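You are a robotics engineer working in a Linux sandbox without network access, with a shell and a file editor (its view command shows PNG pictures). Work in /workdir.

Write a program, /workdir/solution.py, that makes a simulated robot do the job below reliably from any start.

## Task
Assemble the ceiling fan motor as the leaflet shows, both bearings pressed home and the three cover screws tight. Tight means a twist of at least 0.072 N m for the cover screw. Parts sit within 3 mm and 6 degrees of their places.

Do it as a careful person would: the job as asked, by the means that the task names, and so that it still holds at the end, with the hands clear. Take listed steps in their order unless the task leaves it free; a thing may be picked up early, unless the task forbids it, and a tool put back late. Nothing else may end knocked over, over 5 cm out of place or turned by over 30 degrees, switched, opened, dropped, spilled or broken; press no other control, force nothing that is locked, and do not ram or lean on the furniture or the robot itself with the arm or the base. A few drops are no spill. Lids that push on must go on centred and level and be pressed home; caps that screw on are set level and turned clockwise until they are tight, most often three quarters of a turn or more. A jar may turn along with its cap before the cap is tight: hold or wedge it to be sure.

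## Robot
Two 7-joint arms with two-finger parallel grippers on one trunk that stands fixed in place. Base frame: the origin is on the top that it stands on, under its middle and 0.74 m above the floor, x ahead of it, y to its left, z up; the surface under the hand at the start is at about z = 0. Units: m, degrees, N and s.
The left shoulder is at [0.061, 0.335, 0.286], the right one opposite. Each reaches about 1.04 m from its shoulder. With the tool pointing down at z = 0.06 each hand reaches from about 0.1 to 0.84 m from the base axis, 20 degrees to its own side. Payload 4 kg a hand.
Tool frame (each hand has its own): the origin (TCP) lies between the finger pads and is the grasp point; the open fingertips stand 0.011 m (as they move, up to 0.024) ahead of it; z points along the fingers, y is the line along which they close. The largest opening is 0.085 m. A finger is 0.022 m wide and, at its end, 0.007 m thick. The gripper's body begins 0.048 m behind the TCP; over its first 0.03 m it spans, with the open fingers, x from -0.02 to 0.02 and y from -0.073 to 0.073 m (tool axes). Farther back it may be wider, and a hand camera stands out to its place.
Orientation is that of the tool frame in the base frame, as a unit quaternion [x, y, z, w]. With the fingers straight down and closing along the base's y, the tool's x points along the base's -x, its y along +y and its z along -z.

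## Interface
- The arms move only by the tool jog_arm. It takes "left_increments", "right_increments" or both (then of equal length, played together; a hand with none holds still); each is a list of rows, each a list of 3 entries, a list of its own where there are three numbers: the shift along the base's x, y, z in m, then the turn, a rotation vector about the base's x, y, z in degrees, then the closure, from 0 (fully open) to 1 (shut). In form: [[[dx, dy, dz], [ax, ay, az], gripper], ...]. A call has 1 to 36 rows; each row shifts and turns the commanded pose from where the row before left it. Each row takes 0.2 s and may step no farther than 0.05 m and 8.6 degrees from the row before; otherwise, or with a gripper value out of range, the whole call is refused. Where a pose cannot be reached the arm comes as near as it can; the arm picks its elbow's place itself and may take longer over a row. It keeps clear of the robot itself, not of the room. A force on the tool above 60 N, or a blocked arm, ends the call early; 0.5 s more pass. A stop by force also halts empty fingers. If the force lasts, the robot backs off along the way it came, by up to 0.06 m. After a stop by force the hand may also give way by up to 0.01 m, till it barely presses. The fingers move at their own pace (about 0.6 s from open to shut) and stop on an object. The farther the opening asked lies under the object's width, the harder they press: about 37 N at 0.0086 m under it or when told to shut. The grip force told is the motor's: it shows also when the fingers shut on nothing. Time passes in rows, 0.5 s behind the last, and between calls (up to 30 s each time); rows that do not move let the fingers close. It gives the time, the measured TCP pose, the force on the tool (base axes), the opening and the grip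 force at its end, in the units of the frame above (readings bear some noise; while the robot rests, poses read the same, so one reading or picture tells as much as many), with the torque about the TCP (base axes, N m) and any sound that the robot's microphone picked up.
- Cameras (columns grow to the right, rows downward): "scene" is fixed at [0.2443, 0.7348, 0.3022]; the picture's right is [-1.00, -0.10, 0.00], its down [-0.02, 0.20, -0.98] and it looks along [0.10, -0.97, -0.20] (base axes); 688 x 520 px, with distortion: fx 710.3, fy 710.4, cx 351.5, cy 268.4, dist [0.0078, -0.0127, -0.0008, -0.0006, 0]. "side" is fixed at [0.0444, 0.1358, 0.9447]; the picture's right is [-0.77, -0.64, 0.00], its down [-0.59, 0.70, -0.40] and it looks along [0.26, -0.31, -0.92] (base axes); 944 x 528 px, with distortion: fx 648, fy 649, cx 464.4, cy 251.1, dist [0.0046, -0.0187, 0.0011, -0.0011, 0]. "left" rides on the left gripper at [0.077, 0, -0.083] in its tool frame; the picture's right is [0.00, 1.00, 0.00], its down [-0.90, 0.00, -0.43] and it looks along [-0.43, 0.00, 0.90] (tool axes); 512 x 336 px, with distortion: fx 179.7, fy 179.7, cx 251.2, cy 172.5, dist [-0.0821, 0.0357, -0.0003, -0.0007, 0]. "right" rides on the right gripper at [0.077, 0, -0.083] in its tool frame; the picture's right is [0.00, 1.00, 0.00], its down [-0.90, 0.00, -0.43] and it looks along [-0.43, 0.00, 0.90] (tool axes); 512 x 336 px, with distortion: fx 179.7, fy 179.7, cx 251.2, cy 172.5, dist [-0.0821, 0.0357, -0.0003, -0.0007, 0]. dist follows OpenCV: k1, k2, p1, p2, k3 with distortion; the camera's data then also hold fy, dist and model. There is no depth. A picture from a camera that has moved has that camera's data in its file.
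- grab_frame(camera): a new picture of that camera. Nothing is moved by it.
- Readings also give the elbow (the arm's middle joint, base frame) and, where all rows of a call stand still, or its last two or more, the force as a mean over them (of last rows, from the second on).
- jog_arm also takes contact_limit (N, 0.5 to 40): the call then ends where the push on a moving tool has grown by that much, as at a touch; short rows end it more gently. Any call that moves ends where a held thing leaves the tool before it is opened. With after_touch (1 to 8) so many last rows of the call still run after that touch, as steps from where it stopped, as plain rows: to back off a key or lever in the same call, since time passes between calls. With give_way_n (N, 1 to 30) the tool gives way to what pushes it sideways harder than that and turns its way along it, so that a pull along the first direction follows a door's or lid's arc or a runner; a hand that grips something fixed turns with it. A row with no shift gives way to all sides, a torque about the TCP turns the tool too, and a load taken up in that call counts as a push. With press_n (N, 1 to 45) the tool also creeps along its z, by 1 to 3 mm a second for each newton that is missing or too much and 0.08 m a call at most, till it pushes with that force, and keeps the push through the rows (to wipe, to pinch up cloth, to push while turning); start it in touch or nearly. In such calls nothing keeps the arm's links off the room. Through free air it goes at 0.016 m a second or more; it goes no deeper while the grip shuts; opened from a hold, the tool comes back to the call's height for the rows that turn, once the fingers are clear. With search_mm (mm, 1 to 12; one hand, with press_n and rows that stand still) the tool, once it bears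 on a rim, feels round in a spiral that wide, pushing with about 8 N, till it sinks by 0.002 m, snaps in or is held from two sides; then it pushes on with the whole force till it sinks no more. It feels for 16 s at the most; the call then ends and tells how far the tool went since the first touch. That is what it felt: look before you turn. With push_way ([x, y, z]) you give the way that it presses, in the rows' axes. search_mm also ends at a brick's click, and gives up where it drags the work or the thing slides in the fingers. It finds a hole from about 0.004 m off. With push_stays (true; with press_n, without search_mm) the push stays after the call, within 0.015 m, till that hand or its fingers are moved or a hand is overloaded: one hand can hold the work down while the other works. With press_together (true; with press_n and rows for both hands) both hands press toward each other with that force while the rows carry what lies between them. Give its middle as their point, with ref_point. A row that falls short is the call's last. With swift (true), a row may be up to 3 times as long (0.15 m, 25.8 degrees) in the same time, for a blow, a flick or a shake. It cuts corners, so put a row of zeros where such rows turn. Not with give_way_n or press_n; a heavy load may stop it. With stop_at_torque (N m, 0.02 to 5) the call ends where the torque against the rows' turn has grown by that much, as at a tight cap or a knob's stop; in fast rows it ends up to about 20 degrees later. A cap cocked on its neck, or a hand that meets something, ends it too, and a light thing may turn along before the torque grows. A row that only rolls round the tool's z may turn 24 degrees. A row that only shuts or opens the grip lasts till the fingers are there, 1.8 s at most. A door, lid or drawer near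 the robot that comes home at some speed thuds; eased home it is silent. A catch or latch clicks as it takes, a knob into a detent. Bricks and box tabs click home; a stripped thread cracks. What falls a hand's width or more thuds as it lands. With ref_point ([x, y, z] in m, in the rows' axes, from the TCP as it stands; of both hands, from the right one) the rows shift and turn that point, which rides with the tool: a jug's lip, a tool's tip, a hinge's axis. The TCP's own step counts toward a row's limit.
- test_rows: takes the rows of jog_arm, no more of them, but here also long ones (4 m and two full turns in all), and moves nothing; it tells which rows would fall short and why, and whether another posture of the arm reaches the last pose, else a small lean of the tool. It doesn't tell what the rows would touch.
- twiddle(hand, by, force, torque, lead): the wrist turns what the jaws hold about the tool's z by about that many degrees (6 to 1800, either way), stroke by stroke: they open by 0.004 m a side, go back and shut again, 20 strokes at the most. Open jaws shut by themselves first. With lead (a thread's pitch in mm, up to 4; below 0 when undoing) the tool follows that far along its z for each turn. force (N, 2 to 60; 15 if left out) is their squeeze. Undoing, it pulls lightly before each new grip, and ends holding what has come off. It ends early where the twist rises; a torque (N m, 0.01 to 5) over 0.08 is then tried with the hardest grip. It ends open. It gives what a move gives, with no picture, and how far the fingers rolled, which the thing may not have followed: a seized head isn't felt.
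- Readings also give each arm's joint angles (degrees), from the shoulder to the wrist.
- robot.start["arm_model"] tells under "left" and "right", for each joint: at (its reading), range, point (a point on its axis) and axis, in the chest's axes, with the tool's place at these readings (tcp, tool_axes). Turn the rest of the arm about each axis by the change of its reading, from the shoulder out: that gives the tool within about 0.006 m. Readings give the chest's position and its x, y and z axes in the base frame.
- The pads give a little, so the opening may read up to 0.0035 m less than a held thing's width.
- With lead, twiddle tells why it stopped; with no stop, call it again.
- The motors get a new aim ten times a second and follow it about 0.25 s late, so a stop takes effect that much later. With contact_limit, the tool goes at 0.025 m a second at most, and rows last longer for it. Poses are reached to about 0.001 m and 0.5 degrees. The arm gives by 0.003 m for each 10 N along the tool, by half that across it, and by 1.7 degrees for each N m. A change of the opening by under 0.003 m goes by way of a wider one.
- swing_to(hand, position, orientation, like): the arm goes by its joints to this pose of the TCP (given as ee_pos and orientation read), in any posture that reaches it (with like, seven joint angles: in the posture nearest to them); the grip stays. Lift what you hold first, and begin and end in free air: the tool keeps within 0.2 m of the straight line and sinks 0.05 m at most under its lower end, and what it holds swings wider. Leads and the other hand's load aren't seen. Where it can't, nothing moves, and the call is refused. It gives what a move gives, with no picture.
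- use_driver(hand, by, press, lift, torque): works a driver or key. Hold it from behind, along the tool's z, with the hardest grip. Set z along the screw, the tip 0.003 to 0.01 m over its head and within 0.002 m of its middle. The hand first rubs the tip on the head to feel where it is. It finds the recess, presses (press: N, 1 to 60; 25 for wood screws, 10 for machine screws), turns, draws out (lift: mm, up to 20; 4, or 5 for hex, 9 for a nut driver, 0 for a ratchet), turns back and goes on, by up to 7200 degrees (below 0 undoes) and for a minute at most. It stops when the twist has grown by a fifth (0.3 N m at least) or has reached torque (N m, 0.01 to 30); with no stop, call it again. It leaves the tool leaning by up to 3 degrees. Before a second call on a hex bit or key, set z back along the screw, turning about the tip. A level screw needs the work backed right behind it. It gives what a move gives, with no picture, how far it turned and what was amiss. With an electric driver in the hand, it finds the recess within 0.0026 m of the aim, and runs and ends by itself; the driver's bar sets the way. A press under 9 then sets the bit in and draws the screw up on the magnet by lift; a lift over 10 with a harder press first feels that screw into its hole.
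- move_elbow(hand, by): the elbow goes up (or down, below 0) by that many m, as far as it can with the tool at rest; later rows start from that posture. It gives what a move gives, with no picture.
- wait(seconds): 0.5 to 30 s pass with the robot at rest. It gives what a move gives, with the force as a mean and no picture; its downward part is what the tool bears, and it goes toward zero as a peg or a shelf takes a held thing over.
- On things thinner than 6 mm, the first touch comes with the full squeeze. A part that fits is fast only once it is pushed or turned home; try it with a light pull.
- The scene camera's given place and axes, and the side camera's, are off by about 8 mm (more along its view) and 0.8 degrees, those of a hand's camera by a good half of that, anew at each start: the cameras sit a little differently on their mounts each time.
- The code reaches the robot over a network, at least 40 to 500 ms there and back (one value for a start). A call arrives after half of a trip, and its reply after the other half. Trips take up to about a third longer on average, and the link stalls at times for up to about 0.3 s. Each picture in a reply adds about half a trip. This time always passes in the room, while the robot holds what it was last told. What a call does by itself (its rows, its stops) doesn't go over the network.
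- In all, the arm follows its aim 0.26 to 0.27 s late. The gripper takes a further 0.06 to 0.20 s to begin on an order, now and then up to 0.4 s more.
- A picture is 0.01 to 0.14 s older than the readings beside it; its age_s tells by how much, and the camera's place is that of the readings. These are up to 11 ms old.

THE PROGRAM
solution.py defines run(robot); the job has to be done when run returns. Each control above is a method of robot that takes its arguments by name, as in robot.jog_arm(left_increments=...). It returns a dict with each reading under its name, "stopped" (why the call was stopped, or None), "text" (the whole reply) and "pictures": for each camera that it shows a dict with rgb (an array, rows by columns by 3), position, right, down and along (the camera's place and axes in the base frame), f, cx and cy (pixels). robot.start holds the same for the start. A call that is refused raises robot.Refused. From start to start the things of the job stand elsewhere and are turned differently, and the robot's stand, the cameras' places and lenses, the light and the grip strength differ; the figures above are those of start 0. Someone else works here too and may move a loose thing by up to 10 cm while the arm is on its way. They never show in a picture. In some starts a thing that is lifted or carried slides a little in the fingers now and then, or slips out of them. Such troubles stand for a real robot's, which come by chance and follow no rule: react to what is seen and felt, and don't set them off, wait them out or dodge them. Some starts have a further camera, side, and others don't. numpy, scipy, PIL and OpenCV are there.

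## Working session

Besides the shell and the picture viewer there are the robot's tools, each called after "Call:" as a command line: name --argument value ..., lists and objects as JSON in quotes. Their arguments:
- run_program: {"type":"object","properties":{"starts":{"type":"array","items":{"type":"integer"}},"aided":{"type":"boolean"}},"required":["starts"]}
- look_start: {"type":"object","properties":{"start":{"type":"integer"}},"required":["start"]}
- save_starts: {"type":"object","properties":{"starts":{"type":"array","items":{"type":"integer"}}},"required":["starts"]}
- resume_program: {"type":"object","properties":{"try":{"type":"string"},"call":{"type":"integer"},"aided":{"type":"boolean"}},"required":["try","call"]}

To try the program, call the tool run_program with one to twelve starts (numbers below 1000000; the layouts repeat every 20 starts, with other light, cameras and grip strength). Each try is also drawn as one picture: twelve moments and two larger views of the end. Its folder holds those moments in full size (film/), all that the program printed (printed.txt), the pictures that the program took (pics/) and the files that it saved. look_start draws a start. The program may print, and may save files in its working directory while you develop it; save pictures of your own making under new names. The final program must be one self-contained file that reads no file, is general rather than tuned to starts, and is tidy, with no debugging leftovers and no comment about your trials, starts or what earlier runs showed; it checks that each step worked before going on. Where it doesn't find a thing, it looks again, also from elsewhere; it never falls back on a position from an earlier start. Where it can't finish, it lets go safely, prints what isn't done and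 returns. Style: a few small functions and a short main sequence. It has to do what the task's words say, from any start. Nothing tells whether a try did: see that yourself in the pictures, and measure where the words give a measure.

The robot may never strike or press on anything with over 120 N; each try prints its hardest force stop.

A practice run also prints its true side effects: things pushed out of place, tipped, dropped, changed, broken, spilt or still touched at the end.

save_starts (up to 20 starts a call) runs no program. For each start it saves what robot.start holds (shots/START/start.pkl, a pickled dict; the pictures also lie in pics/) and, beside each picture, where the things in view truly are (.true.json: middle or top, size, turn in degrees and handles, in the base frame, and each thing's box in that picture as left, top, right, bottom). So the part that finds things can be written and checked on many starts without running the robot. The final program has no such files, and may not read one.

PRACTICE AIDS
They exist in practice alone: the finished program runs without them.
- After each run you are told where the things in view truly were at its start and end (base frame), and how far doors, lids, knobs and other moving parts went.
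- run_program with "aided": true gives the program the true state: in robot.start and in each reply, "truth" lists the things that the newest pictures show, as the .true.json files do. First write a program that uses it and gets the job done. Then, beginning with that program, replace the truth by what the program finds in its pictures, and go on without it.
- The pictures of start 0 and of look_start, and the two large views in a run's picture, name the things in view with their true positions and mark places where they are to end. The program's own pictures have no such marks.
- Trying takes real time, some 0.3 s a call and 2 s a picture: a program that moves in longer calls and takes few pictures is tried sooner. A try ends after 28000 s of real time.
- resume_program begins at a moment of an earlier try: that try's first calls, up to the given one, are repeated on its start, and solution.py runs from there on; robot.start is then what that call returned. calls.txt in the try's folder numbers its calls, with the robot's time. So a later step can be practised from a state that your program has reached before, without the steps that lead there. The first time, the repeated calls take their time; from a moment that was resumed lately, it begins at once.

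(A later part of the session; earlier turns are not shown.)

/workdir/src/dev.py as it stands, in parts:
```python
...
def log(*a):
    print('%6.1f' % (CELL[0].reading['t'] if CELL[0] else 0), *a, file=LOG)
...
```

```bash
cd /workdir && f(){ grep -v "^ *[0-9.]* aim" runs/017_start$1/log.txt | sed -n "/$2/,/$3/p" | cut -c1-210 | head -${4:-60}; }; f 8 "===== press the black" "===== fit the rotor" 64
```

```text
 155.0 ===== press the black bearing home True call 96 real 256
 159.7 #100 p019_view_motor_fit_ring_logged
 166.0 #104 p020_view_motor_fit_ring_logged
 166.0 fit_circles ['view_motor'] shift [0.1 0.6 0. ] tilt 0.0 q 0.97
 166.0 view_motor [ 0.3592 -0.3802  0.    ] err [-0.8 -0.2  0. ] tilt 0.0/0 yaws [-90.0, 81.0]
 171.9 #108 p021_inspect_find_place
 171.9 fit_circles ['measure'] shift [-0.2 -2.4  0. ] tilt 0.0 q 0.99
 171.9 find rotor ring [ 0.1619 -0.5702  0.    ] err [-1.1 -0.2  0. ] tilt 0.0/0
 175.3 #112 p022_pick_place_fit_ring_logged
 175.3 fit_circles ['pick'] shift [-0.1  0.4  0. ] tilt 0.0 q 0.68
 187.8 #123 p023_look_in_hand_pick_place_fit_ring
 187.8 fit_circles ['look_in_hand'] shift [ 1.  -1.8 -0.8] tilt 1.3 q 0.11
 187.8 look_in_hand TROUBLE the rotor ring has slid in the fingers
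 187.8 pick TROUBLE the rotor ring has slid in the fingers
 187.8 TROUBLE in fit the rotor ring : the rotor ring has slid in the fingers
 187.8 #124 move/rise/set_down  [0.1073, -0.5836, 0.1034] F [-0.6, -0.1, -0.2] w 0.0 row 5: the held thing left the tool {}
 191.1 set_down rotor ring
 198.7 #132 p024_view_motor_fit_ring_logged
 205.1 #136 p025_view_motor_fit_ring_logged
 205.1 fit_circles ['view_motor'] shift [-0.  0.  0.] tilt 0.0 q 0.97
 205.1 view_motor [ 0.3592 -0.3801  0.    ] err [-0.8 -0.1  0. ] tilt 0.0/0 yaws [-90.0, 81.0]
 211.1 #140 p026_inspect_find_place
 211.1 fit_circles ['measure'] shift [ 2.  -1.5  0. ] tilt 0.0 q 0.94
 211.1 find rotor ring [ 0.1534 -0.5728  0.    ] err [-0.6 -0.8  0. ] tilt 0.0/0
 214.4 #144 p027_pick_place_fit_ring_logged
 214.4 fit_circles ['pick'] shift [0.3 0.9 0. ] tilt 0.0 q 0.71
 226.4 #155 p028_look_in_hand_pick_place_fit_ring
 226.4 fit_circles ['look_in_hand'] shift [ 0.5 -0.7 -0.5] tilt 2.6 q 0.14
 226.4 look_in_hand TROUBLE the rotor ring has slid in the fingers
 226.4 pick TROUBLE the rotor ring has slid in the fingers
 226.4 TROUBLE in fit the rotor ring : the rotor ring has slid in the fingers
 226.4 #156 move/rise/set_down  [0.1132, -0.6142, 0.1036] F [-0.7, -0.3, 0.9] w 0.0 row 4: the held thing left the tool {}
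 229.7 set_down rotor ring
 237.4 #164 p029_view_motor_fit_ring_logged
 243.8 #168 p030_view_motor_fit_ring_logged
 243.8 fit_circles ['view_motor'] shift [-0.  -0.1  0. ] tilt 0.0 q 0.95
 243.8 view_motor [ 0.3592 -0.3803  0.    ] err [-0.8 -0.3  0. ] tilt 0.0/0 yaws [-90.0, 81.0]
 250.0 #172 p031_inspect_find_place
 250.0 fit_circles ['measure'] shift [-1.  -3.2  0. ] tilt 0.0 q 0.98
 250.0 find rotor ring [ 0.1478 -0.5781  0.    ] err [-1.2 -0.1  0. ] tilt 0.0/0
 253.5 #176 p032_pick_place_fit_ring_logged
 253.5 fit_circles ['pick'] shift [-0.2  0.3  0. ] tilt 0.0 q 0.72
 265.9 #187 p033_look_in_hand_pick_place_fit_ring
 265.9 fit_circles ['look_in_hand'] shift [ 0.8  0.3 -3.9] tilt 2.6 q 0.73
 265.9 look_in_hand rotor ring held [ 0.1 56.8 33.1] [-0.001  0.044 -0.999] w 0.0144 err [-0.4 -0.1  0.1] tilt 2.6/4
 265.9 pick rotor ring hand roll -31 tilt 0
 265.9 #189 travel/carry/place  [0.2782, -0.5336, 0.0985] F [1.1, -0.5, -0.5] w 0.0 row 5: the held thing left the tool {}
 267.9 TROUBLE in fit the rotor ring : stopped in row 5 (right hand): the held thing left the tool; the commanded pose is now the measured one
 274.4 #195 p034_view_motor_fit_ring_logged
 280.3 #199 p035_view_motor_fit_ring_logged
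 280.3 fit_circles ['view_motor'] shift [ 0.1 -0.1  0. ] tilt 0.0 q 0.95
 280.3 view_motor [ 0.3593 -0.3804  0.    ] err [-0.7 -0.4  0. ] tilt 0.0/0 yaws [-90.0, 81.0]
 285.8 #203 p036_inspect_find_place
 285.8 fit_circles ['measure'] shift [-0.3  0.1  0. ] tilt 0.0 q 0.03
 285.8 fit_circles ['measure'] shift [ 2.3 -1.8  0. ] tilt 0.0 q 0.77
 285.8 find rotor ring [ 0.2121 -0.5579  0.    ] err [-0.9 -0.9  0. ] tilt 0.0/0
 289.5 #207 p037_pick_place_fit_ring_logged
 289.5 fit_circles ['pick'] shift [-0.8  0.3  0. ] tilt 0.0 q 0.61
 298.4 #214 p038_look_in_hand_pick_place_fit_ring
 298.4 fit_circles ['look_in_hand'] shift [ 1.4 -0.9 -0.8] tilt 2.2 q 0.15
 298.4 look_in_hand TROUBLE the rotor ring has slid in the fingers
 298.4 pick TROUBLE the rotor ring has slid in the fingers
 298.4 TROUBLE in fit the rotor ring : the rotor ring has slid in the fingers
 298.4 #215 move/rise/set_down  [0.1964, -0.6136, 0.103] F [0.2, 0.5, 0.0] w 0.0 row 5: the held thing left the tool {}
```

```bash
cd /workdir && for s in 2 26 18 23; do grep -n -m2 -B3 "fingers missed" runs/017_start$s/log.txt | cut -c1-170 | grep -v "TROUBLE in" | head -5; done; head -3 runs/017_start2/calls.txt | cut -c1-300; grep -n "" runs/017_start2/calls.txt | sed -n 56,66p | cut -c1-250
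```

```text
24- 107.0 find small black bearing [ 0.2879 -0.1844  0.    ] err [-0.1 -0.4  0. ] tilt 0.0/0
25- 109.7 #63 p016_pick_place_fit_black_bearing_logged
26- 109.7 fit_circles ['pick'] shift [ 0.5 -0.1  0. ] tilt 0.0 q 0.63
27: 116.3 pick TROUBLE the fingers missed the small black bearing
126- 416.3 find large red bearing [ 0.2764 -0.2404  0.    ] err [ 0.4  0.6 -0.5] tilt 0.0/0
127- 420.7 #253 p039_pick_place_fit_red_bearing_logged
128- 420.7 fit_circles ['pick'] shift [ 0.2 -0.2  0. ] tilt 0.0 q 0.90
129: 433.4 pick TROUBLE the fingers missed the large red bearing
113- 338.1 find large red bearing [0.2024 0.1731 0.    ] err [ 0.4  0.1 -0.5] tilt 0.0/0
114- 341.5 #235 p036_pick_place_fit_red_bearing_logged
115- 341.5 fit_circles ['pick'] shift [-0.3 -0.1  0. ] tilt 0.0 q 1.00
116: 352.5 pick TROUBLE the fingers missed the large red bearing
142- 386.5 #291 p042_pick_place_fit_upper_cover_logged
143- 386.5 fit_circles ['pick'] shift [-0.1 -0.1  0. ] tilt 0.0 q 0.97
144- 386.5 hole_angle 87.07 off -17.87
145: 393.5 pick TROUBLE the fingers missed the upper cover
1 6.4 s jog_arm
2 7.1 s jog_arm
3 15.4 s swing_to
56:56 105.0 s test_rows
57:57 106.0 s jog_arm
58:58 107.0 s wait
59:59 107.1 s grab_frame
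60:60 107.5 s test_rows
61:61 108.6 s jog_arm
62:62 109.7 s wait
63:63 109.7 s grab_frame
64:64 112.0 s jog_arm
65:65 112.8 s jog_arm
66:66 114.3 s jog_arm
```

```bash
cd /workdir && ls old/src015; grep -n "def fingers" -A6 old/src015/*.py | cut -d- -f3-; grep -n "^RING" -A3 old/src015/parts.py; grep -n "def close_on" -A14 old/src015/*.py | cut -d- -f3-;  grep -n "def pick" -A22 old/src015/job.py; for r in 015 017; do for d in runs/${r}_*; do echo -n "$d: "; grep "look_in_hand rotor" $d/log.txt | awk '{for(i=6;i<=NF;i++) printf "%s ",$i; printf " | "}' | sed 's/\[[^]]*-[01]\.[0-9]* *\]//g' | cut -c1-200; echo; done; done
```

```text
cell.py
collect.py
dev.py
job.py
main_dev.py
main_reach.py
motion.py
parts.py
screws.py
vision.py
vision0.py
old/src015/motion.py:145:    def fingers(self, opening):
        self.opening = opening
        self.rest(3)

    def settle(self, pos, rot, tolerance=0.0004):
        self.move(pos, rot, 0.02)
        for _ in range(4):
31:RING = Part('rotor ring', 0.064, 0.018, [(0.053, 0.062, 0.017, 'grey'), (0, 0.038, 0, 'table'), (0.074, 0.09, 0, 'table')],
32-            [(0.0639, 0.0168, -2 * REDDER - 0.3 * LIGHTER), (0.0513, 0.0166, 2 * REDDER + 0.3 * LIGHTER)],
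33-            width=0.0137, opening=0.032, pinch=0.005, aside=0.0575, entry=0.036, inside=0.034, seat=0.027)
34-STATOR = Part('stator', 0.05, 0.115,
old/src015/job.py:15:def close_on(cell, part, goal, hand, axis=UP):
    """Comes down along axis to goal and grips."""
    if not cell.move(goal + 0.008 * axis, hand, step=0.005, contact_limit=5):
        cell.settle(goal + 0.008 * axis, hand)
        cell.move(goal, step=0.002, contact_limit=4)
    if np.linalg.norm(cell.pos - goal) > 0.0025:
        raise Trouble(f'the fingers met something beside the {part.name}')
    cell.fingers(0)
    if abs(cell.width - part.width) > 0.004:
        raise Trouble(f'the fingers missed the {part.name}')


def look_in_hand(cell, part):
    """Sees how the part really sits between the fingers, where it can swing about the line of their grip."""
    view = cell.look()
46:def pick(cell, part):
47-    pos, rot = find(cell, part)
48-    above = part.height - part.pinch + (0.02 if part is STATOR else 0.04)
49-    goal, hand = cell.choose(grasps(part, pos, rot), part.opening, above, without=part)
50-    cell.opening = part.opening
51-    cell.travel(goal + above * UP, hand)
52-    view = cell.look()
53-    seen, _, quality = fit_circles([view], part.circles, pos, rot, slack(0.0015))
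54-    if quality < 0.25:
55-        raise Trouble(f'the {part.name} has moved')
56-    if part is UPPER:
57-        rot = turn('z', hole_angle([view], seen, LEVEL, 0.0045, REDDER))
58-    close_on(cell, part, goal + seen - pos - cell.bias, hand)
59-    cell.hold(part, seen, rot)
60-    if cell.rise(0.03):
61-        raise Trouble(f'the {part.name} did not come up')
62-    look_in_hand(cell, part)
63-
64-
65-def carry(cell, part, target, turns=range(0, 360, 15), without='motor'):
66-    """Brings the held part upright over target; gives the turn about the vertical that it has there."""
67-    offset, turned = cell.held
68-    above = max(part.entry, 0.045) + 0.02 - target[2]
runs/015_start0: [ -0.1 -56.6 30.7]  w 0.0138 err [-0.1 1.2 0.3] tilt 0.4/1  | [ -0.3 -56.5 31.8]  w 0.0138 err [0.4 0.6 0.9] tilt 0.6/1  | 

runs/015_start22: 
runs/015_start23: [ -1.3 -57.1 30.4]  w 0.0141 err [-0.4 0.9 0.3] tilt 0.9/1  | [ -1.2 -57. 30.7]  w 0.0141 err  tilt 0.2/1  | 

runs/015_start24: [ 0.6 -56.2 31.2]  w 0.0145 err [-0.4 -0.4 0.3] tilt 1.4/2  | [ 0.9 -56.1 31.9]  w 0.0145 err [-0.4 -0. 0.4] tilt 0.3/1  | 

runs/015_start26: [ 0.1 -57.2 28.6]  w 0.0139 err [-0.2 1.1 0.2] tilt 0.4/1  | [ 0.4 -57. 29. ]  w 0.0139 err  tilt 0.3/1  | 

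runs/015_start27: [ -0.5 -56.6 29.9]  w 0.0142 err  tilt 0.9/1  | [ -0.6 -56.4 31.5]  w 0.0142 err  tilt 0.9/2  | 

runs/015_start30: [ 0.9 57. 30.8]  w 0.0140 err [-0.1 -0.7 0.6] tilt 0.7/1  | [ 0.8 56.7 30.9]  w 0.0140 err [-0.7 -0.2 0.2] tilt 0.1/1  | 

runs/015_start32: [ 2.3 56.6 31.9]  w 0.0140 err [0.6 1.2 0.8] tilt 0.3/1  | [ 2.3 56.3 32.6]  w 0.0143 err [1.3 1.5 0.9] tilt 1.1/1  | 

runs/015_start34: 
runs/015_start37: [ -0.1 -56.9 30.1]  w 0.0140 err  tilt 0.6/1  | [ 0.2 -56.8 30.7]  w 0.0140 err  tilt 0.6/1  | 

runs/015_start38: [ 0.2 -57. 27.7]  w 0.0138 err [ 0. -0.1 0.5] tilt 0.4/0  | [ 0.1 -57. 28.5]  w 0.0138 err  tilt 0.3/1  | 

runs/015_start39: [ 3.6 57. 30.7]  w 0.0140 err [-0.7 1.1 0.7] tilt 0.9/1  | [ 3.9 56.9 31.4]  w 0.0140 err [-0.4 0.9 0.4] tilt 0.3/1  | 

runs/017_start0: [ -0.7 -56.5 29.9]  w 0.0138 err [0.3 0.7 0.5] tilt 0.8/1  | [ -0.7 -56.3 31. ]  w 0.0138 err [-0.2 -0.2 0.2] tilt 0.3/1  | 

runs/017_start18: [ 0. -57.1 30.1]  w 0.0141 err [0.3 0.7 0.3] tilt 0.9/1  | [ -0.1 -56.4 34.5]  w 0.0141 err [0.5 0.6 0.4] tilt 1.6/2  | 

runs/017_start2: [ 0.2 -56.7 29.2]  w 0.0138 err [-1.2 0.5 0.2] tilt 0.6/0  | [ -0.2 -57.1 29.3]  w 0.0138 err [-1.6 -0.5 0.3] tilt 0.9/1  | 

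runs/017_start23: [ -1.2 -56.9 30.5]  w 0.0143 err  tilt 0.6/1  | [ -1.1 -56.7 30.7]  w 0.0143 err [-1.4 -0.1 0.2] tilt 0.3/1  | 

runs/017_start26: [ -0. -57.1 29.4]  w 0.0138 err [0.6 0.7 0.3] tilt 0.7/1  | [ 0.3 -57. 29.9]  w 0.0138 err  tilt 0.6/1  | 

runs/017_start29: [ -0.1 -57.1 31.1]  w 0.0145 err [-0.5 -0.1 0.4] tilt 1.1/2  | [ 0.1 -57.1 31.6]  w 0.0145 err [-0. -0.1 0.1] tilt 0.7/2  | 

runs/017_start30: [ -0.6 -56.6 29.6]  w 0.0141 err [-0.1 -0.5 1.1] tilt 0.7/1  | [ -0.4 -56.3 31. ]  w 0.0145 err [-0.2 0.8 8. ] tilt 5.0/5  | 

runs/017_start31: [ 2.7 -56.1 36. ]  w 0.0146 err [-1. -0. 0.3] tilt 3.4/4  | [ 0.3 -56.6 31.2]  w 0.0142 err [-0.6 -0.9 0.1] tilt 1.6/2  | [ 0.2 -56.2 32.3]  w 0.0144 err  tilt 0.5/1  | 

runs/017_start34: [-0.2 56.2 36.1]  w 0.0148 err  tilt 4.1/6  | [-0.8 56.9 28.7]  w 0.0140 err [ 0.3 -0.9 0.5] tilt 0.5/1  | [-1. 56.5 33.3]  w 0.0147 err [-0.1 -1.3 0. ] tilt 3.2/4  | 

runs/017_start5: [ 3.6 -56.9 31.1]  w 0.0141 err [0.9 0.1 0.1] tilt 0.9/0  | [ 3.9 -56.7 31.1]  w 0.0141 err  tilt 0.5/1  | 

runs/017_start7: [ -0.7 -57.1 29.9]  w 0.0141 err  tilt 0.3/1  | [ -0.6 -57.2 30.6]  w 0.0141 err  tilt 0.4/1  | 

runs/017_start8: [ 0.1 56.8 33.1]  w 0.0144 err [-0.4 -0.1 0.1] tilt 2.6/4  | 
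```

```bash
cd /workdir && cat > lg.sh <<'E'
#!/bin/bash
# lg.sh run start from to [n]
grep -v "^ *[0-9.]* aim\|TROUBLE in\|text: t\|fit_circles \['\(view_motor\|screws_near\|stator_pose\|measure\)" runs/$1_start$2/log.txt | sed -n "/$3/,/$4/p" | sed 's/_logged.*//; s/ {}$//; s/move\/sink\/sink contac=/sink /' | cut -c1-${6:-190} | head -${5:-60}
E
chmod +x lg.sh; ./lg.sh 017 2 "===== fit the upper" "===== set screw 2" 60; echo; ./lg.sh 017 18 "===== set screw 1" "XXX" 16
```

```text
 480.1 ===== fit the upper cover True call 359 real 687
 483.2 #362 p051_find_screw_set_screw
 483.2 find_screw [ 0.5044 -0.3351  0.033 ] err [-0.6 -0.1  0. ] tilt 0.0/0
 486.3 #366 p052_pinch_screw_set_screw
 493.8 pinch_screw TROUBLE the fingers missed the screw
 499.5 #378 p053_find_screw_set_screw
 499.5 find_screw [ 0.502  -0.3349  0.033 ] err [-2.   0.1  0. ] tilt 0.0/13
 503.0 #382 p054_pinch_screw_set_screw
 511.4 pinch_screw TROUBLE the fingers missed the screw
 517.0 #395 p055_find_screw_set_screw
 517.0 find_screw [ 0.5042 -0.3356  0.033 ] err [-0.8 -0.6  0. ] tilt 0.0/0
 520.3 #399 p056_pinch_screw_set_screw
 529.3 pinch_screw held [ 7.9  0.  35.7] w 0.0088
 535.5 #412 p057_set_screw
 541.6 #419 sink 3.5 [0.2823, -0.3805, 0.0729] F [0.0, 0.6, -1.3] w 0.0088 row 9: touch
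 544.0    sunk: foot [ 0.2859 -0.3808  0.0348] F [0.0, 0.6, -1.3] T [-0.02, 0.01, 0.01]
 545.4 insert screw
 547.6 #423 p058_check_screw_set_screw
 547.6 check_screw seen [] err [-1.1  0.2  0. ] tilt 0.0/0 [([0.287, -0.38, 0.043], 0)]
 547.6 ===== set screw 1 True call 423 real 768
 552.7 #426 p059_find_screw_set_screw
 552.7 find_screw [ 0.5047 -0.3651  0.033 ] err [-0.3 -0.1  0. ] tilt 0.0/0
 556.3 #430 p060_pinch_screw_set_screw
 562.8 pinch_screw held [ 7.7  0.  34.4] w 0.0090
 564.0 #438 travel/carry/set_screw  [0.457, -0.3971, 0.1802] F [0.5, -1.4, 0.6] w 0.0 row 12: the held thing left the tool {'heard': 'thud'}
 574.5 #443 p061_find_screw_set_screw
 574.5 find_screw [ 0.5046 -0.3948  0.033 ] err [-0.4  0.2  0. ] tilt 0.0/0
 578.1 #447 p062_pinch_screw_set_screw
 587.8 pinch_screw held [ 8.6 -0.  35.2] w 0.0086
 595.9 #461 p063_set_screw
 602.0 #468 sink 3.5 [0.4, -0.4454, 0.0734] F [-0.2, -0.3, 0.7] w 0.0086 row 9: touch
 604.3    sunk: foot [ 0.3989 -0.4438  0.0356] F [-0.2, -0.3, 0.7] T [-0.05, 0.01, -0.01]
 605.8 insert screw
 608.2 #472 p064_check_screw_set_screw
 608.2 check_screw seen [] err [-0.9 -0.6  0. ] tilt 0.0/0 [([0.399, -0.443, 0.043], 0)]
 608.2 ===== set screw 2 True call 472 real 845

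 551.8 ===== set screw 1 True call 384 real 756
 557.0 #387 p055_find_screw_set_screw
 557.0 find_screw [ 0.4966 -0.0845  0.033 ] err [-3.4  0.5 -2. ] tilt 0.0/70
 561.0 #391 p056_pinch_screw_set_screw
 569.4 pinch_screw TROUBLE the fingers missed the screw
 575.4 #403 p057_find_screw_set_screw
 575.4 find_screw [ 0.4963 -0.0844  0.033 ] err [-3.7  0.6 -2. ] tilt 0.0/71
 579.7 #407 p058_pinch_screw_set_screw
 589.1 pinch_screw TROUBLE the fingers missed the screw
 595.3 #420 p059_find_screw_set_screw
 595.3 find_screw [ 0.4974 -0.0838  0.033 ] err [-3.6  1.2 -2. ] tilt 0.0/78
 599.4 #424 p060_pinch_screw_set_screw
 608.9 pinch_screw TROUBLE the fingers missed the screw
 615.6 #437 p061_find_screw_set_screw
 615.6 find_screw [ 0.4962 -0.0845  0.033 ] err [-3.8  0.5 -2. ] tilt 0.0/71
 619.9 #441 p062_pinch_screw_set_screw
```

```bash
cd /workdir && ./lg.sh 017 31 "===== set screw 1" "set_down" 70 | awk 'NR<22 || NR>62'; grep -h "check_screw" runs/017_*/log.txt | grep -v "#\|fit_c" | cut -c8-150
```

```text
 645.3 ===== set screw 1 True call 386 real 861
 651.6 #389 p057_find_screw_set_screw
 651.6 find_screw [ 0.5042 -0.0661  0.033 ] err [-0.8 -1.1  0. ] tilt 0.0/0
 656.5 #393 p058_pinch_screw_set_screw
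 669.9 pinch_screw held [ 7.6 -0.  32.8] w 0.0087
 678.4 #407 p059_set_screw
 687.1 #414 sink 3.5 [0.397, -0.1452, 0.0731] F [0.3, 1.0, 1.2] w 0.0087 row 7: touch
 689.3    sunk: foot [ 0.3963 -0.1448  0.0391] F [0.3, 1.0, 1.2] T [0.05, 0.02, 0.0]
 691.5 #417 sink 3.5 [0.3992, -0.1453, 0.0754] F [0.8, 0.2, 1.0] w 0.0087 row 2: touch
 692.8    sunk: foot [ 0.3984 -0.1448  0.0414] F [0.8, 0.2, 1.0] T [0.02, -0.04, 0.03]
 699.4 #424 sink 3.5 [0.3968, -0.145, 0.0732] F [0.3, -0.3, 0.1] w 0.0087 row 7: touch
 701.6    sunk: foot [ 0.3961 -0.1445  0.0392] F [0.3, -0.3, 0.1] T [0.01, -0.01, -0.01]
 703.8 #427 sink 3.5 [0.3991, -0.1458, 0.0755] F [-0.2, -0.3, 0.2] w 0.0087 row 4: touch
 705.4    sunk: foot [ 0.3983 -0.1453  0.0415] F [-0.2, -0.3, 0.2] T [0.01, 0.01, -0.01]
 711.9 #434 sink 3.5 [0.3984, -0.1444, 0.0733] F [0.7, -0.3, -0.9] w 0.0087 row 7: touch
 714.1    sunk: foot [ 0.3977 -0.144   0.0393] F [0.7, -0.3, -0.9] T [0.0, -0.01, 0.0]
 719.6 #440 sink 3.5 [0.3979, -0.1465, 0.0754] F [0.6, -0.3, 0.5] w 0.0087 row 3: touch
 721.1    sunk: foot [ 0.3971 -0.146   0.0415] F [0.6, -0.3, 0.5] T [-0.01, -0.01, 0.01]
 727.6 #447 sink 3.5 [0.3985, -0.1437, 0.0735] F [0.2, 0.3, 0.0] w 0.0087 row 6: touch
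 729.7    sunk: foot [ 0.3978 -0.1433  0.0395] F [0.2, 0.3, 0.0] T [-0.02, 0.01, 0.01]
 736.4 #454 sink 3.5 [0.3969, -0.1455, 0.0745] F [-1.2, 0.6, 0.0] w 0.0087 row 4: touch
check_screw seen [] err [ 0.2 -0.5 -1. ] tilt 0.0/0 [([0.284, -0.078, 0.044], 0)]
check_screw seen [] err [ 0.9 -0.1 -1. ] tilt 0.0/0 [([0.395, -0.143, 0.044], 0)]
check_screw seen [] err [0.  0.9 0. ] tilt 0.0/0 [([0.396, -0.015, 0.043], 0)]
check_screw seen [] err [-213.2  -45.1    0. ] tilt 0.0/70 [([0.5, -0.085, 0.043], 70)]
check_screw seen [] err [-1.1  0.2  0. ] tilt 0.0/0 [([0.287, -0.38, 0.043], 0)]
check_screw seen [] err [-0.9 -0.6  0. ] tilt 0.0/0 [([0.399, -0.443, 0.043], 0)]
check_screw seen [] err [-0.7 -0.2  0. ] tilt 0.0/0 [([0.472, -0.349, 0.043], 0)]
check_screw seen [] err [-0.  0.  0.] tilt 0.0/0 [([0.596, -0.316, 0.043], 0)]
check_screw seen [] err [-1.2  0.4  0. ] tilt 0.0/0 [([0.506, -0.225, 0.043], 0)]
check_screw seen [] err [0.1 0.  0. ] tilt 0.0/0 [([0.478, -0.354, 0.043], 0)]
check_screw seen [] err [ 1.1 -0.4  0. ] tilt 0.0/0 [([0.597, -0.306, 0.043], 0)]
check_screw seen [] err [-0.1  0.7  0. ] tilt 0.0/0 [([0.497, -0.227, 0.043], 0)]
check_screw seen [] err [-0.1 -0.3  0. ] tilt 0.0/0 [([0.47, -0.35, 0.043], 0)]
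check_screw seen [] err [ 0.3 -0.9  0. ] tilt 0.0/0 [([0.594, -0.315, 0.043], 0)]
check_screw seen [] err [-0.7 -0.4  0. ] tilt 0.0/0 [([0.503, -0.225, 0.043], 0)]
check_screw seen [] err [-0.7  0.9  0. ] tilt 0.0/0 [([0.285, -0.08, 0.043], 0)]
check_screw seen [] err [0.3 0.6 0. ] tilt 0.0/0 [([0.396, -0.144, 0.043], 0)]
check_screw seen [] err [-0.1  1.7  0. ] tilt 0.0/0 [([0.396, -0.016, 0.043], 0)]
check_screw seen [] err [-0.6 -0.   0. ] tilt 0.0/0 [([0.286, -0.08, 0.043], 0)]
check_screw seen [] err [-0.2 -0.5  0. ] tilt 0.0/0 [([0.472, -0.349, 0.043], 0)]
check_screw seen [] err [ 0.2 -0.5  0. ] tilt 0.0/0 [([0.596, -0.315, 0.043], 0)]
check_screw seen [] err [-0.5  0.3  0. ] tilt 0.0/0 [([0.505, -0.225, 0.043], 0)]
check_screw seen [] err [0.6 0.3 0. ] tilt 0.0/0 [([0.287, -0.079, 0.043], 0)]
check_screw seen [] err [ 1.3 -0.2  0. ] tilt 0.0/0 [([0.398, -0.143, 0.043], 0)]
check_screw seen [] err [2.3 0.9 0. ] tilt 0.0/0 [([0.397, -0.015, 0.043], 0)]
check_screw seen [] err [0.5 1.5 0. ] tilt 0.0/0 [([0.285, -0.379, 0.043], 0)]
check_screw seen [] err [0.9 0.3 0. ] tilt 0.0/0 [([0.396, -0.443, 0.043], 0)]
check_screw seen [] err [0.6 1.4 0. ] tilt 0.0/0 [([0.397, -0.315, 0.043], 0)]
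```

```bash
cd /workdir && ./lg.sh 017 18 "===== fit the upper" "===== set screw 1" 16; echo; ./lg.sh 017 34 "===== fit the upper" "===== set screw 1" 8; echo; ./lg.sh 017 31 "===== press the red" "===== set screw 1" 60 | grep "hole_angle\|view_\|look_in_hand upp\|sunk\|check"; echo;  ./lg.sh 017 29 "===== fit the rotor" "===== fit the stator" 200 | grep -v "sink \|#" | awk 'NR<14 || NR>46'
```

```text
 515.0 ===== fit the upper cover True call 353 real 716
 518.3 #356 p051_find_screw_set_screw
 518.3 find_screw [ 0.5053 -0.0849  0.033 ] err [0.3 0.1 0. ] tilt 0.0/0
 522.0 #360 p052_pinch_screw_set_screw
 532.7 pinch_screw held [ 7.1 -0.  35.9] w 0.0000
 532.7 #370 move/set_screw/logged  [0.5074, -0.0895, 0.084] F [0.1, 0.1, 0.7] w 0.0 row 1: the held thing left the tool
 539.0 #374 p053_set_screw
 547.6    sunk: foot [ 0.2868 -0.1295  0.0322] F [0.7, 0.0, 1.1] T [0.0, 0.0, -0.01]
 549.3 insert screw
 551.8 #384 p054_check_screw_set_screw
 551.8 check_screw seen [] err [-213.2  -45.1    0. ] tilt 0.0/70 [([0.5, -0.085, 0.043], 70)]
 551.8 ===== set screw 1 True call 384 real 756

 551.3 ===== fit the upper cover True call 423 real 806
 555.0 #426 p062_find_screw_set_screw
 555.0 find_screw [ 0.594  -0.1635  0.033 ] err [ 0.  -1.5  0. ] tilt 0.0/0
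 558.4 #430 p063_pinch_screw_set_screw
 565.4 pinch_screw TROUBLE the fingers met something beside the screw
 570.6 #442 p064_find_screw_set_screw
 570.6 find_screw [ 0.5941 -0.1633  0.033 ] err [ 0.1 -1.3  0. ] tilt 0.0/0
 574.1 #446 p065_pinch_screw_set_screw

 513.4 #304 p045_view_motor_view_shaft_fit_upper_cover
 520.8 #308 p046_view_motor_view_shaft_fit_upper_cover
 520.8 view_motor [ 0.3599 -0.0809  0.    ] err [-0.1 -0.9  0. ] tilt 0.0/0 yaws [-90.0, -76.0]
 520.8 hole_angle 59.90 off 0.07
 520.8 fit_circles ['view_shaft'] shift [-0.3  0.   0. ] tilt 0.2 q 0.34
 520.8 view_shaft shaft off [-0.3  0.4 -0. ] holes 59.9 true [-90.0]
 530.3 hole_angle 73.95 off 14.05
 546.3 look_in_hand upper cover held [ 1.   0.2 49.4] [-0.002  0.002 -1.   ] w 0.0429 err [-0.  -1.5  1. ] tilt 0.2/0
 552.3 look_in_hand upper cover held [ 1.1  0.3 49.4] [-0.005 -0.    -1.   ] w 0.0429 err [-0.7 -1.   1.2] tilt 0.4/1
 571.8    sunk: foot [ 0.3598 -0.081   0.0371] F [-1.4, -1.0, -3.1] T [-0.08, -0.03, 0.0]
 594.1 #353 p051_view_motor_fit_upper_cover
 601.5 #357 p052_view_motor_fit_upper_cover
 601.5 view_motor [ 0.3599 -0.0802  0.    ] err [-0.1 -0.2  0. ] tilt 0.0/0 yaws [-90.0, -90.0]
 601.5 hole_angle 59.83 off -0.07
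 640.4    sunk: foot [ 0.2854 -0.0808  0.035 ] F [0.0, 0.0, -0.5] T [0.01, -0.02, 0.02]
 645.3 #386 p056_check_screw_set_screw
 645.3 check_screw seen [] err [-0.6 -0.   0. ] tilt 0.0/0 [([0.286, -0.08, 0.043], 0)]

 248.3 ===== fit the rotor ring True call 172 real 400
 259.6 view_motor [ 0.5228 -0.2967  0.    ] err [-0.2  0.3  0. ] tilt 0.0/0 yaws [-45.0, -34.0]
 278.1 find stator [ 0.7358 -0.399   0.0038] err [-0.7  0.2  0.3] tilt 0.5/0
 282.6 fit_circles ['pick'] shift [ 0.6 -0.2  0. ] tilt 0.5 q 0.34
 293.1 fit_circles ['look_in_hand'] shift [0.9 0.4 0. ] tilt 1.4 q 0.28
 293.1 fit_circles ['look_in_hand'] shift [1.3 0.4 0. ] tilt 1.4 q 0.29
 293.1 fit_circles ['look_in_hand'] shift [1.4 0.4 0. ] tilt 1.4 q 0.29
 293.1 look_in_hand stator held [  1.5  -0.6 104.1] [-0.017  0.004 -1.   ] w 0.0148 err [-1.1 -0.2  0.2] tilt 1.4/0
 293.1 pick stator hand roll 5 tilt 0
 297.9 fit_circles ['look_in_hand'] shift [ 1.1 -0.6 -1. ] tilt 0.9 q 0.25
 297.9 fit_circles ['look_in_hand'] shift [ 1.4 -0.6 -1.1] tilt 1.0 q 0.24
 297.9 fit_circles ['look_in_hand'] shift [ 1.4 -0.4 -1.1] tilt 1.0 q 0.24
 297.9 look_in_hand stator held [  2.6   0.  105.1] [-0.028 -0.004 -1.   ] w 0.0148 err [ 0.9 -0.7 -1.4] tilt 0.9/2
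 448.9    sunk: foot [ 0.5322 -0.2983  0.0291] F [1.0, -0.8, -4.4] T [-0.01, 0.08, 0.0]
 455.8    sunk: foot [ 0.5282 -0.2991  0.0337] F [1.8, -0.2, -5.6] T [0.03, 0.03, -0.03]
 458.1    sunk: foot [ 0.5349 -0.2991  0.0307] F [1.5, 1.9, -5.4] T [-0.01, 0.07, -0.03]
 464.6    sunk: foot [ 0.5283 -0.2984  0.0355] F [2.9, -1.3, -5.2] T [-0.03, -0.04, -0.01]
 466.9    sunk: foot [ 0.5333 -0.2984  0.0334] F [2.5, -0.3, -4.7] T [-0.02, 0.02, -0.03]
 473.7    sunk: foot [ 0.5292 -0.298   0.0373] F [1.0, 0.9, -5.4] T [0.01, 0.1, 0.02]
 476.1    sunk: foot [ 0.5357 -0.2985  0.0353] F [2.4, 0.6, -5.5] T [0.03, 0.07, -0.01]
 476.9 insert TROUBLE the stator does not go in
 487.4    sunk: foot [ 0.7311 -0.3991  0.0067] F [-0.5, -0.4, -5.7] T [0.01, 0.02, 0.02]
 487.4 set_down stator
 501.2 view_motor [ 0.5213 -0.2968  0.    ] err [-0.7  0.2  0. ] tilt 0.0/0 yaws [-45.0, -34.0]
 519.9 find stator [ 0.7322 -0.4006  0.0019] err [ 1.6  1.1 -1.9] tilt 6.1/0
 524.2 fit_circles ['pick'] shift [-0.3  0.   0. ] tilt 6.1 q 0.29
 537.0 fit_circles ['look_in_hand'] shift [-1.4  0.5  0.2] tilt 7.7 q 0.26
 537.0 fit_circles ['look_in_hand'] shift [-4.8 -1.2  0.8] tilt 3.9 q 0.28
 537.0 fit_circles ['look_in_hand'] shift [-7.1 -2.4  0.8] tilt 3.6 q 0.27
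 537.0 look_in_hand stator held [-13.2  -1.3 105. ] [ 0.1    0.012 -0.995] w 0.0148 err [-0.1  1.  -1.6] tilt 3.9/0
 537.0 pick stator hand roll 34 tilt 1
 542.1 fit_circles ['look_in_hand'] shift [-2.1 -1.7  1.5] tilt 0.5 q 0.44
 542.1 fit_circles ['look_in_hand'] shift [-2.6 -1.2  1.5] tilt 0.5 q 0.44
 542.1 fit_circles ['look_in_hand'] shift [-2.8 -1.   1.4] tilt 0.4 q 0.44
 542.1 look_in_hand stator held [-15.7  -0.8 103.3] [ 0.105  0.007 -0.994] w 0.0148 err [-0.3 -0.3  0. ] tilt 0.5/0
 554.5    sunk: foot [ 0.5208 -0.2968  0.0086] F [0.6, 0.2, -4.9] T [0.07, -0.05, 0.0]
 556.0 insert stator
 569.9 press excess -0.0002
 569.9 ===== fit the stator True call 424 real 948
```

```bash
cd /workdir && ./lg.sh 017 26 "===== press the red" "===== fit the upper" 200 | grep -v "sink \|#" | awk 'NR<26 || NR>58' | cut -c1-150; ./lg.sh 017 26 "===== set screw 2" "===== set screw 3" 8
```

```text
 521.7 ===== press the red bearing home True call 311 real 707
 535.0 view_motor [ 0.5242 -0.2965  0.    ] err [0.2 0.5 0. ] tilt 0.0/0 yaws [-45.0, -137.0]
 535.0 hole_angle 104.93 off 0.10
 535.0 fit_circles ['view_shaft'] shift [-0.8  1.6  0. ] tilt 0.5 q 0.22
 535.0 view_shaft shaft off [-0.2  1.  -0. ] holes 104.9 true [-45.0]
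 540.2 find upper cover [ 0.4091 -0.1378  0.    ] err [0.1 0.2 0. ] tilt 0.0/0
 544.6 fit_circles ['pick'] shift [-0.  -0.3  0. ] tilt 0.0 q 0.94
 544.6 hole_angle 12.90 off 27.97
 556.0 fit_circles ['look_in_hand'] shift [ 0.6 -0.8  0.2] tilt 0.3 q 0.86
 556.0 look_in_hand upper cover held [ 0.   0.  50.4] [-0.    -0.001 -1.   ] w 0.0423 err [-0.2  0.2  1.1] tilt 0.3/0
 556.0 pick upper cover hand roll 1 tilt 0
 576.1 view_motor [ 0.5242 -0.2966  0.    ] err [0.2 0.4 0. ] tilt 0.0/0 yaws [-45.0, -142.0]
 576.1 hole_angle 104.97 off 0.03
 576.1 fit_circles ['view_shaft'] shift [-0.7  1.6  0. ] tilt 0.5 q 0.22
 576.1 view_shaft shaft off [-0.1  0.9 -0. ] holes 105.0 true [-45.0]
 581.5 find upper cover [ 0.4267 -0.1441  0.    ] err [-0.3 -0.1 -5. ] tilt 0.0/3
 586.1 fit_circles ['pick'] shift [ 0.1 -0.6  0. ] tilt 0.0 q 0.32
 586.1 hole_angle 6.45 off 21.48
 601.9 fit_circles ['look_in_hand'] shift [ 0.7 -0.6  5.8] tilt 3.3 q 0.70
 601.9 look_in_hand upper cover held [-1.1 -0.  46.5] [ 0.061 -0.    -0.998] w 0.0430 err [0.  0.2 0.4] tilt 3.3/3
 601.9 pick upper cover hand roll 47 tilt 0
 606.9 fit_circles ['look_in_hand'] shift [-2.6 -4.5 -2.5] tilt 13.2 q 0.82
 606.9 look_in_hand upper cover held [-6.5  0.5 48.6] [ 0.291 -0.016 -0.956] w 0.0429 err [0.2 0.6 1.2] tilt 13.2/13
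 612.4    sunk: foot [ 0.5294 -0.2872  0.1327] F [-0.5, 6.9, 0.9] T [-0.11, -0.12, 0.16]
 615.5    sunk: foot [ 0.5342 -0.2856  0.1292] F [-0.6, 5.6, 1.4] T [-0.17, -0.05, 0.08]
 798.0    sunk: foot [ 0.5244 -0.2983  0.041 ] F [-0.2, 0.6, -1.7] T [0.03, 0.17, 0.02]
 803.1    sunk: foot [ 0.5254 -0.2979  0.0432] F [-1.5, -0.7, -3.0] T [0.01, 0.08, 0.0]
 805.5    sunk: foot [ 0.5252 -0.2982  0.0411] F [-1.9, -1.0, -1.3] T [-0.01, 0.15, 0.04]
 812.6    sunk: foot [ 0.5259 -0.2973  0.0426] F [-0.6, -1.6, -3.2] T [-0.05, 0.05, 0.0]
 814.6    sunk: foot [ 0.5253 -0.2978  0.0408] F [-1.7, -1.5, -2.2] T [-0.01, 0.06, 0.03]
 815.7 insert TROUBLE the upper cover does not go in
 831.5    sunk: foot [ 0.4275 -0.1429  0.0163] F [-0.9, 2.2, -1.4] T [0.0, 0.05, -0.01]
 831.5 set_down upper cover
 850.1 view_motor [ 0.5235 -0.2951  0.    ] err [0.5 0.9 0. ] tilt 0.0/0 yaws [-38.0, -158.0]
 850.1 hole_angle 111.53 off 6.57
 850.1 fit_circles ['view_shaft'] shift [-1.4 -1.4  0. ] tilt 1.1 q 0.23
 850.1 view_shaft shaft off [ 0.7 -0.8 -0. ] holes 111.5 true [-38.0]
 855.4 find upper cover [ 0.4251 -0.139   0.    ] err [-0.9  1.  -3. ] tilt 0.0/2
 859.9 fit_circles ['pick'] shift [-0.2  0.5  0. ] tilt 0.0 q 0.41
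 859.9 hole_angle 111.40 off -0.13
 873.8 fit_circles ['look_in_hand'] shift [ 1.2 -0.9  3.7] tilt 1.9 q 0.74
 873.8 look_in_hand upper cover held [ 0.3  0.6 46.9] [-0.02  -0.024 -1.   ] w 0.0431 err [-0.4  0.7  0.3] tilt 1.9/2
 873.8 pick upper cover hand roll -28 tilt 0
 879.2 fit_circles ['look_in_hand'] shift [-0.1 -0.1  0. ] tilt 0.1 q 0.74
 879.2 look_in_hand upper cover held [ 0.2  0.7 46.9] [-0.02  -0.026 -0.999] w 0.0431 err [-0.3 -0.2  0.6] tilt 0.1/0
 898.5    sunk: foot [ 0.5239 -0.296   0.0365] F [-0.4, 0.2, -3.4] T [-0.04, 0.02, -0.03]
 900.5 insert upper cover
 920.5 press excess 0.0000
 932.9 view_motor [ 0.5244 -0.2956  0.    ] err [0.4 0.4 0. ] tilt 0.0/0 yaws [-38.0, -158.0]
 932.9 hole_angle 111.73 off 0.20
 932.9 ===== fit the upper cover True call 580 real 1558
1040.8 ===== set screw 2 True call 651 real 1690
1048.1 #654 p073_find_screw_set_screw
1048.1 find_screw TROUBLE no screw is to be seen in the block
1056.3 #659 p074_find_screw_set_screw
1056.3 find_screw [ 0.6376 -0.2053  0.033 ] err [ 1.6 -0.3  0. ] tilt 0.0/0
1061.5 #663 p075_pinch_screw_set_screw
1074.7 pinch_screw held [ 7.3 -0.  35. ] w 0.0086
1079.8 #677 p076_set_screw
```

```bash
cd /workdir && cat > dvs.py <<'E'
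import sys,glob,re
for d in sorted(glob.glob('runs/%s_*'%sys.argv[1]),key=lambda s:int(s.split('start')[1])):
    out=[]
    for l in open(d+'/log.txt'):
        m=re.search(r"by=\d+.* w [\d.]+ (.*)\{'turned': ([\d.]+)",l)
        if m: out.append('%d%s'%(float(m.group(2)),{'':'','the twist has grown ':'T'}.get(m.group(1),'?')))
        m=re.search(r"after: .*mid in tool \[(.*?)\] (\d+) screw \[\(\[.*?, .*?, (.*?)\]",l)
        if m: out[-1]+='/z%d/m%s'%(round(1000*float(m.group(3))),m.group(1).split()[0])
        m=re.search(r"feel_tip held \[(.*?)\].*array\(\[(.*?)\]",l)
        if m: out.append('TIP(%s|%s)'%(','.join(m.group(1).split()),''.join(m.group(2).split())))
        m=re.search(r"set_bit held \[(.*?)\]",l)
        if m: out.append('b'+m.group(1).split()[0])
        if 'TROUBLE in t' in l or 'TROUBLE in p' in l and 'driver' in l: out.append('!!')
        if '===== tighten' in l: out.append('==')
    if out: print(d.split('start')[1],' '.join(out)[:int(sys.argv[2])],'\n')
E
python dvs.py 017 800
```

```text
0 TIP(1.,1.,130.2|0.2,1.1,53.5) b1. 756?/z41/m0.3 b-0.1 616?/z40/m-0.9 b-3.6 595?/z40/m-0.8 !! TIP(-2.5,-0.5,130.4|-0.7,-0.1,53.5) TIP(-0.5,1.,128.8|1.8,0.3,51.8) b-0.5 626?/z38/m0.5 b-3.7 48T/z38/m0.3 == b-4.3 704?/z41/m0.8 !! TIP(-4.,0.,129.2|1.3,0.7,51.8) TIP(-0.5,1.,129.4|-4.,0.2,52.1) b-0.5 696?/z40/m-3.6 b-1.3 695?/z38/m-3.8 b-1.7 5T/z38/m-3.7 == b-1.5 696?/z41/m-3.8 b-4.1 737?/z40/m-4.3 !! TIP(-3.,-0.5,130.5|-4.2,0.6,52.8) TIP(0.5,1.,129.2|-0.5,1.2,51.6) b0.5 686?/z38/m-1. b-2. 20T/z38/m-1. == TIP(-1.,0.,129.6|-0.,-0.1,51.8) 

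5 TIP(0.,1.,129.6|-0.8,0.6,52.2) b0. 686?/z41/m-0.3 b-1.4 636?/z40/m0. b-3.2 565?/z38/m-1.3 b-3.5 135T/z38/m-0.6 == b-2.6 664?/z41/m1.1 !! TIP(-3.5,0.,130.4|-1.8,-0.5,52.3) TIP(-1.5,1.,129.2|1.5,0.1,52.4) b-1.5 513?/z40/m1.4 !! TIP(-3.,0.,129.2|0.9,0.4,51.8) TIP(-1.5,1.5,131.2|1.9,0.5,54.2) b-1.5 474?/z38/m2.4 b-4.4 35T/z38/m2.3 == b-2.6 666?/z41/m0.7 !! TIP(-4.5,0.,131.5|1.1,0.3,54.7) TIP(1.,1.,129.5|-4.9,-0.5,52.1) b1. 504?/z40/m-4.2 b-2.4 665?/z38/m-4.7 !! TIP(0.,0.,129.8|-4.5,-0.5,52.7) TIP(1.,1.,129.8|-4.9,0.7,53.2) b1. 91T/z38/m-4.2 == TIP(0.,0.5,130.|-5.6,-0.,52.5) !! TIP(-2.,0.5,130.4|-6.,0.8,53.1) 

7 TIP(0.,0.5,129.5|-0.7,1.4,52.) b0. 636?/z41/m-1.3 b-4.4 495?/z40/m-1.7 b-2.6 352?/z40/m-1.7 !! TIP(-4.,0.,129.5|-2.1,1.,51.9) TIP(-1.,0.5,129.2|2.,0.9,51.8) b-1. 484?/z38/m1.5 b-4.2 64T/z38/m1.5 == !! TIP(-4.,0.5,128.6|1.7,0.2,51.3) TIP(0.,1.,129.8|2.7,1.2,52.2) b0. 586?/z41/m2.6 b-4.2 664?/z40/m1.7 !! TIP(-5.,0.5,129.2|1.6,0.4,52.3) TIP(-1.,1.,129.5|1.5,0.6,52.6) b-1. 0?/z40/m0.3 !! TIP(-6.,0.,129.4|0.,1.,52.) TIP(0.5,1.,128.7|3.7,0.6,51.8) b0.5 656?/z38/m2.8 b-2.2 64T/z38/m3.1 == b-3.4 586?/z41/m1.8 !! TIP(-4.5,0.,128.8|2.2,0.5,51.1) TIP(-1.5,0.5,128.6|2.9,0.5,52.1) b-1.5 616?/z40/m2.7 !! TIP(-3.5,0.5,128.9|2.7,1.,51.5) TIP(0.5,0.5,130.6|-3.2,1.3,53.7) b0.5 706?/z38/m-3.8 b-3. 110T/z38/m-3.9 == TIP(-0.5,-0.5,130.8|-3.9,0.4,53.) !! TIP(-1.,1.,130.8|-4.,0.6,52.7) 

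23 TIP(0.,1.,147.1|-0.1,1.2,70.1) b0. 686?/z41/m-1.9 b-3.6 312?/z40/m-1.7 !! TIP(-3.,-0.5,152.1|-1.9,0.1,75.) TIP(-1.,-0.5,130.2|1.,0.4,53.2) b-1. 716?/z40/m-0.1 !! TIP(-2.5,-3.,133.2|1.1,0.2,56.2) TIP(0.,-0.5,132.7|2.8,0.6,56.4) b0. 0?/z40/m2.1 !! TIP(-1.,-0.5,138.6|2.9,0.4,62.) TIP(-0.5,1.5,130.4|3.5,0.9,53.3) b-0.5 552?/z38/m1.4 !! TIP(-3.5,-1.,133.8|2.1,0.4,56.9) TIP(1.,1.,129.8|-2.8,0.3,52.4) b1. 4T/z38/m-3.4 == b1.4 371?/z41/m-4.1 !! TIP(-1.,0.,135.3|-3.9,0.1,58.3) TIP(1.5,0.5,129.8|-1.6,0.2,52.5) b1.5 696?/z40/m-2.8 b-1.4 714?/z38/m-2.5 b-2.1 63T/z38/m-2.8 == b-1.3 473?/z41/m-3.2 b-2.1 687?/z40/m-2.8 b-3.3 634?/z38/m-3.6 b-4.3 36T/z38/m-3.8 !! TIP(-4.5,0.,138.4|-3.4,0.6,61.5) TIP(-1.,0.5,129.8|3.4,1.2,52.1) b-1. 4T/z38/m2.6 == TIP(-2.,0.5,129.6|2.7,-0.,52.9) 

26 TIP(-0.5,1.,130.5|-1.2,0.2,53.5) b-0.5 513?/z41/m-1.2 b-3.7 722?/z40/m-1.5 b-4.3 706?/z38/m-1.5 !! TIP(-3.5,-0.5,138.3|-2.3,0.2,61.1) TIP(0.5,-0.5,128.5|1.3,-0.,54.4) b0.5 4T/z38/m1.1 b-0.3 4T/z38/m1.3 b-0.4 4T/z38/m1.9 b-1.1 0T/z38/m1.5 b-1.8 0T/z38/m1.2 b-1.8 0T/z38/m0.8 !! TIP(-3.5,-0.5,134.7|0.,-0.6,57.5) TIP(-0.5,0.5,129.2|2.6,1.,51.5) b-0.5 151?/z38/m2.5 !! TIP(-2.5,-0.5,132.9|2.4,-0.3,56.5) TIP(0.5,0.5,128.8|-3.2,0.2,51.1) b0.5 311?/z38/m-3.4 b-0.5 0?/z38/m-3.5 !! TIP(-1.,-0.5,128.5|-3.6,0.1,51.9) TIP(-0.5,0.5,129.|-3.4,0.9,51.8) b-0.5 0?/z38/m-4.1 !! TIP(-2.5,-0.5,129.4|-3.9,-0.5,51.6) == 

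29 TIP(-0.5,0.5,129.9|-0.4,-0.4,53.1) b-0.5 666?/z41/m-2.5 b-3.4 706?/z40/m-2.6 !! TIP(-6.5,0.,130.1|-1.7,-0.4,52.9) TIP(-1.,1.,129.|4.4,0.3,52.3) b-1. 604?/z38/m1.1 !! TIP(-8.,-0.5,128.3|1.3,-0.,51.8) TIP(2.,1.,130.4|-2.1,0.3,53.2) b2. 5T/z38/m-3.1 == b1.7 664?/z41/m-3.7 b-2.4 0?/z43/m-3. !! TIP(1.,0.,130.4|-2.6,0.1,53.4) TIP(0.5,1.,128.5|-2.2,-0.1,51.1) b0.5 483?/z39/m-3.3 !! TIP(-2.5,0.,128.6|-3.,0.3,51.9) TIP(0.,1.,129.4|0.6,-0.1,52.4) b0. 421?/z38/m-3.1 !! TIP(-8.5,0.5,129.|-2.3,0.2,52.) !! !! == 

30 TIP(-1.,0.5,130.2|-1.1,-0.2,52.9) b-1. 624?/z41/m-2.1 !! TIP(-4.,-0.5,130.1|-1.5,-0.7,52.4) TIP(0.5,0.5,129.9|1.7,-0.5,52.1) b0.5 615?/z40/m1.3 b-3.9 484?/z39/m0.2 !! TIP(-5.5,-0.5,130.6|0.1,-0.1,54.5) !! !! !! == 

34 TIP(0.,0.5,129.9|0.9,-0.4,52.3) b0. 666?/z41/m-1.4 !! TIP(-5.,0.,128.9|-1.4,-0.4,52.3) TIP(-0.5,0.5,130.4|2.9,-0.2,52.7) b-0.5 472?/z40/m0.9 !! TIP(-8.5,0.5,129.2|1.6,-0.8,52.5) TIP(0.5,1.,129.1|-2.2,-0.2,52.1) b0.5 687?/z38/m-4.4 b-2.4 65T/z43/m-4.4 == b-3.2 665?/z41/m-5.2 !! TIP(-7.5,0.5,128.|-5.3,-0.9,50.8) TIP(-0.5,1.5,130.7|3.4,-0.6,53.4) b-0.5 482?/z40/m-0.3 !! TIP(-10.5,0.5,129.2|0.4,-0.6,52.6) TIP(1.5,1.,129.6|-3.,-0.3,52.) b1.5 484?/z39/m-4.3 b-3.9 361T/z38/m-5.9 == !! TIP(-5.,0.,128.|-4.5,-0.1,51.3) TIP(-1.,1.,129.5|-0.2,-0.5,52.1) b-1. 696?/z41/m-3.8 !! TIP(-8.,0.,127.9|-3.2,-0.1,50.8) TIP(-0.5,1.,130.8|1.1,-0.6,53.5) b-0.5 483?/z40/m-0.3 !! TIP(-5.5,0.,129.7|0.2,-1.,53.1) TIP(0.,1.,129.6|-2.5,-0.4,52.1) b0. 744?/z38/m-4. b-2.7 114T/z38/m-3.9 == TIP(-3.,0.,128.7|-2.5,-0.1,51.6) 
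```

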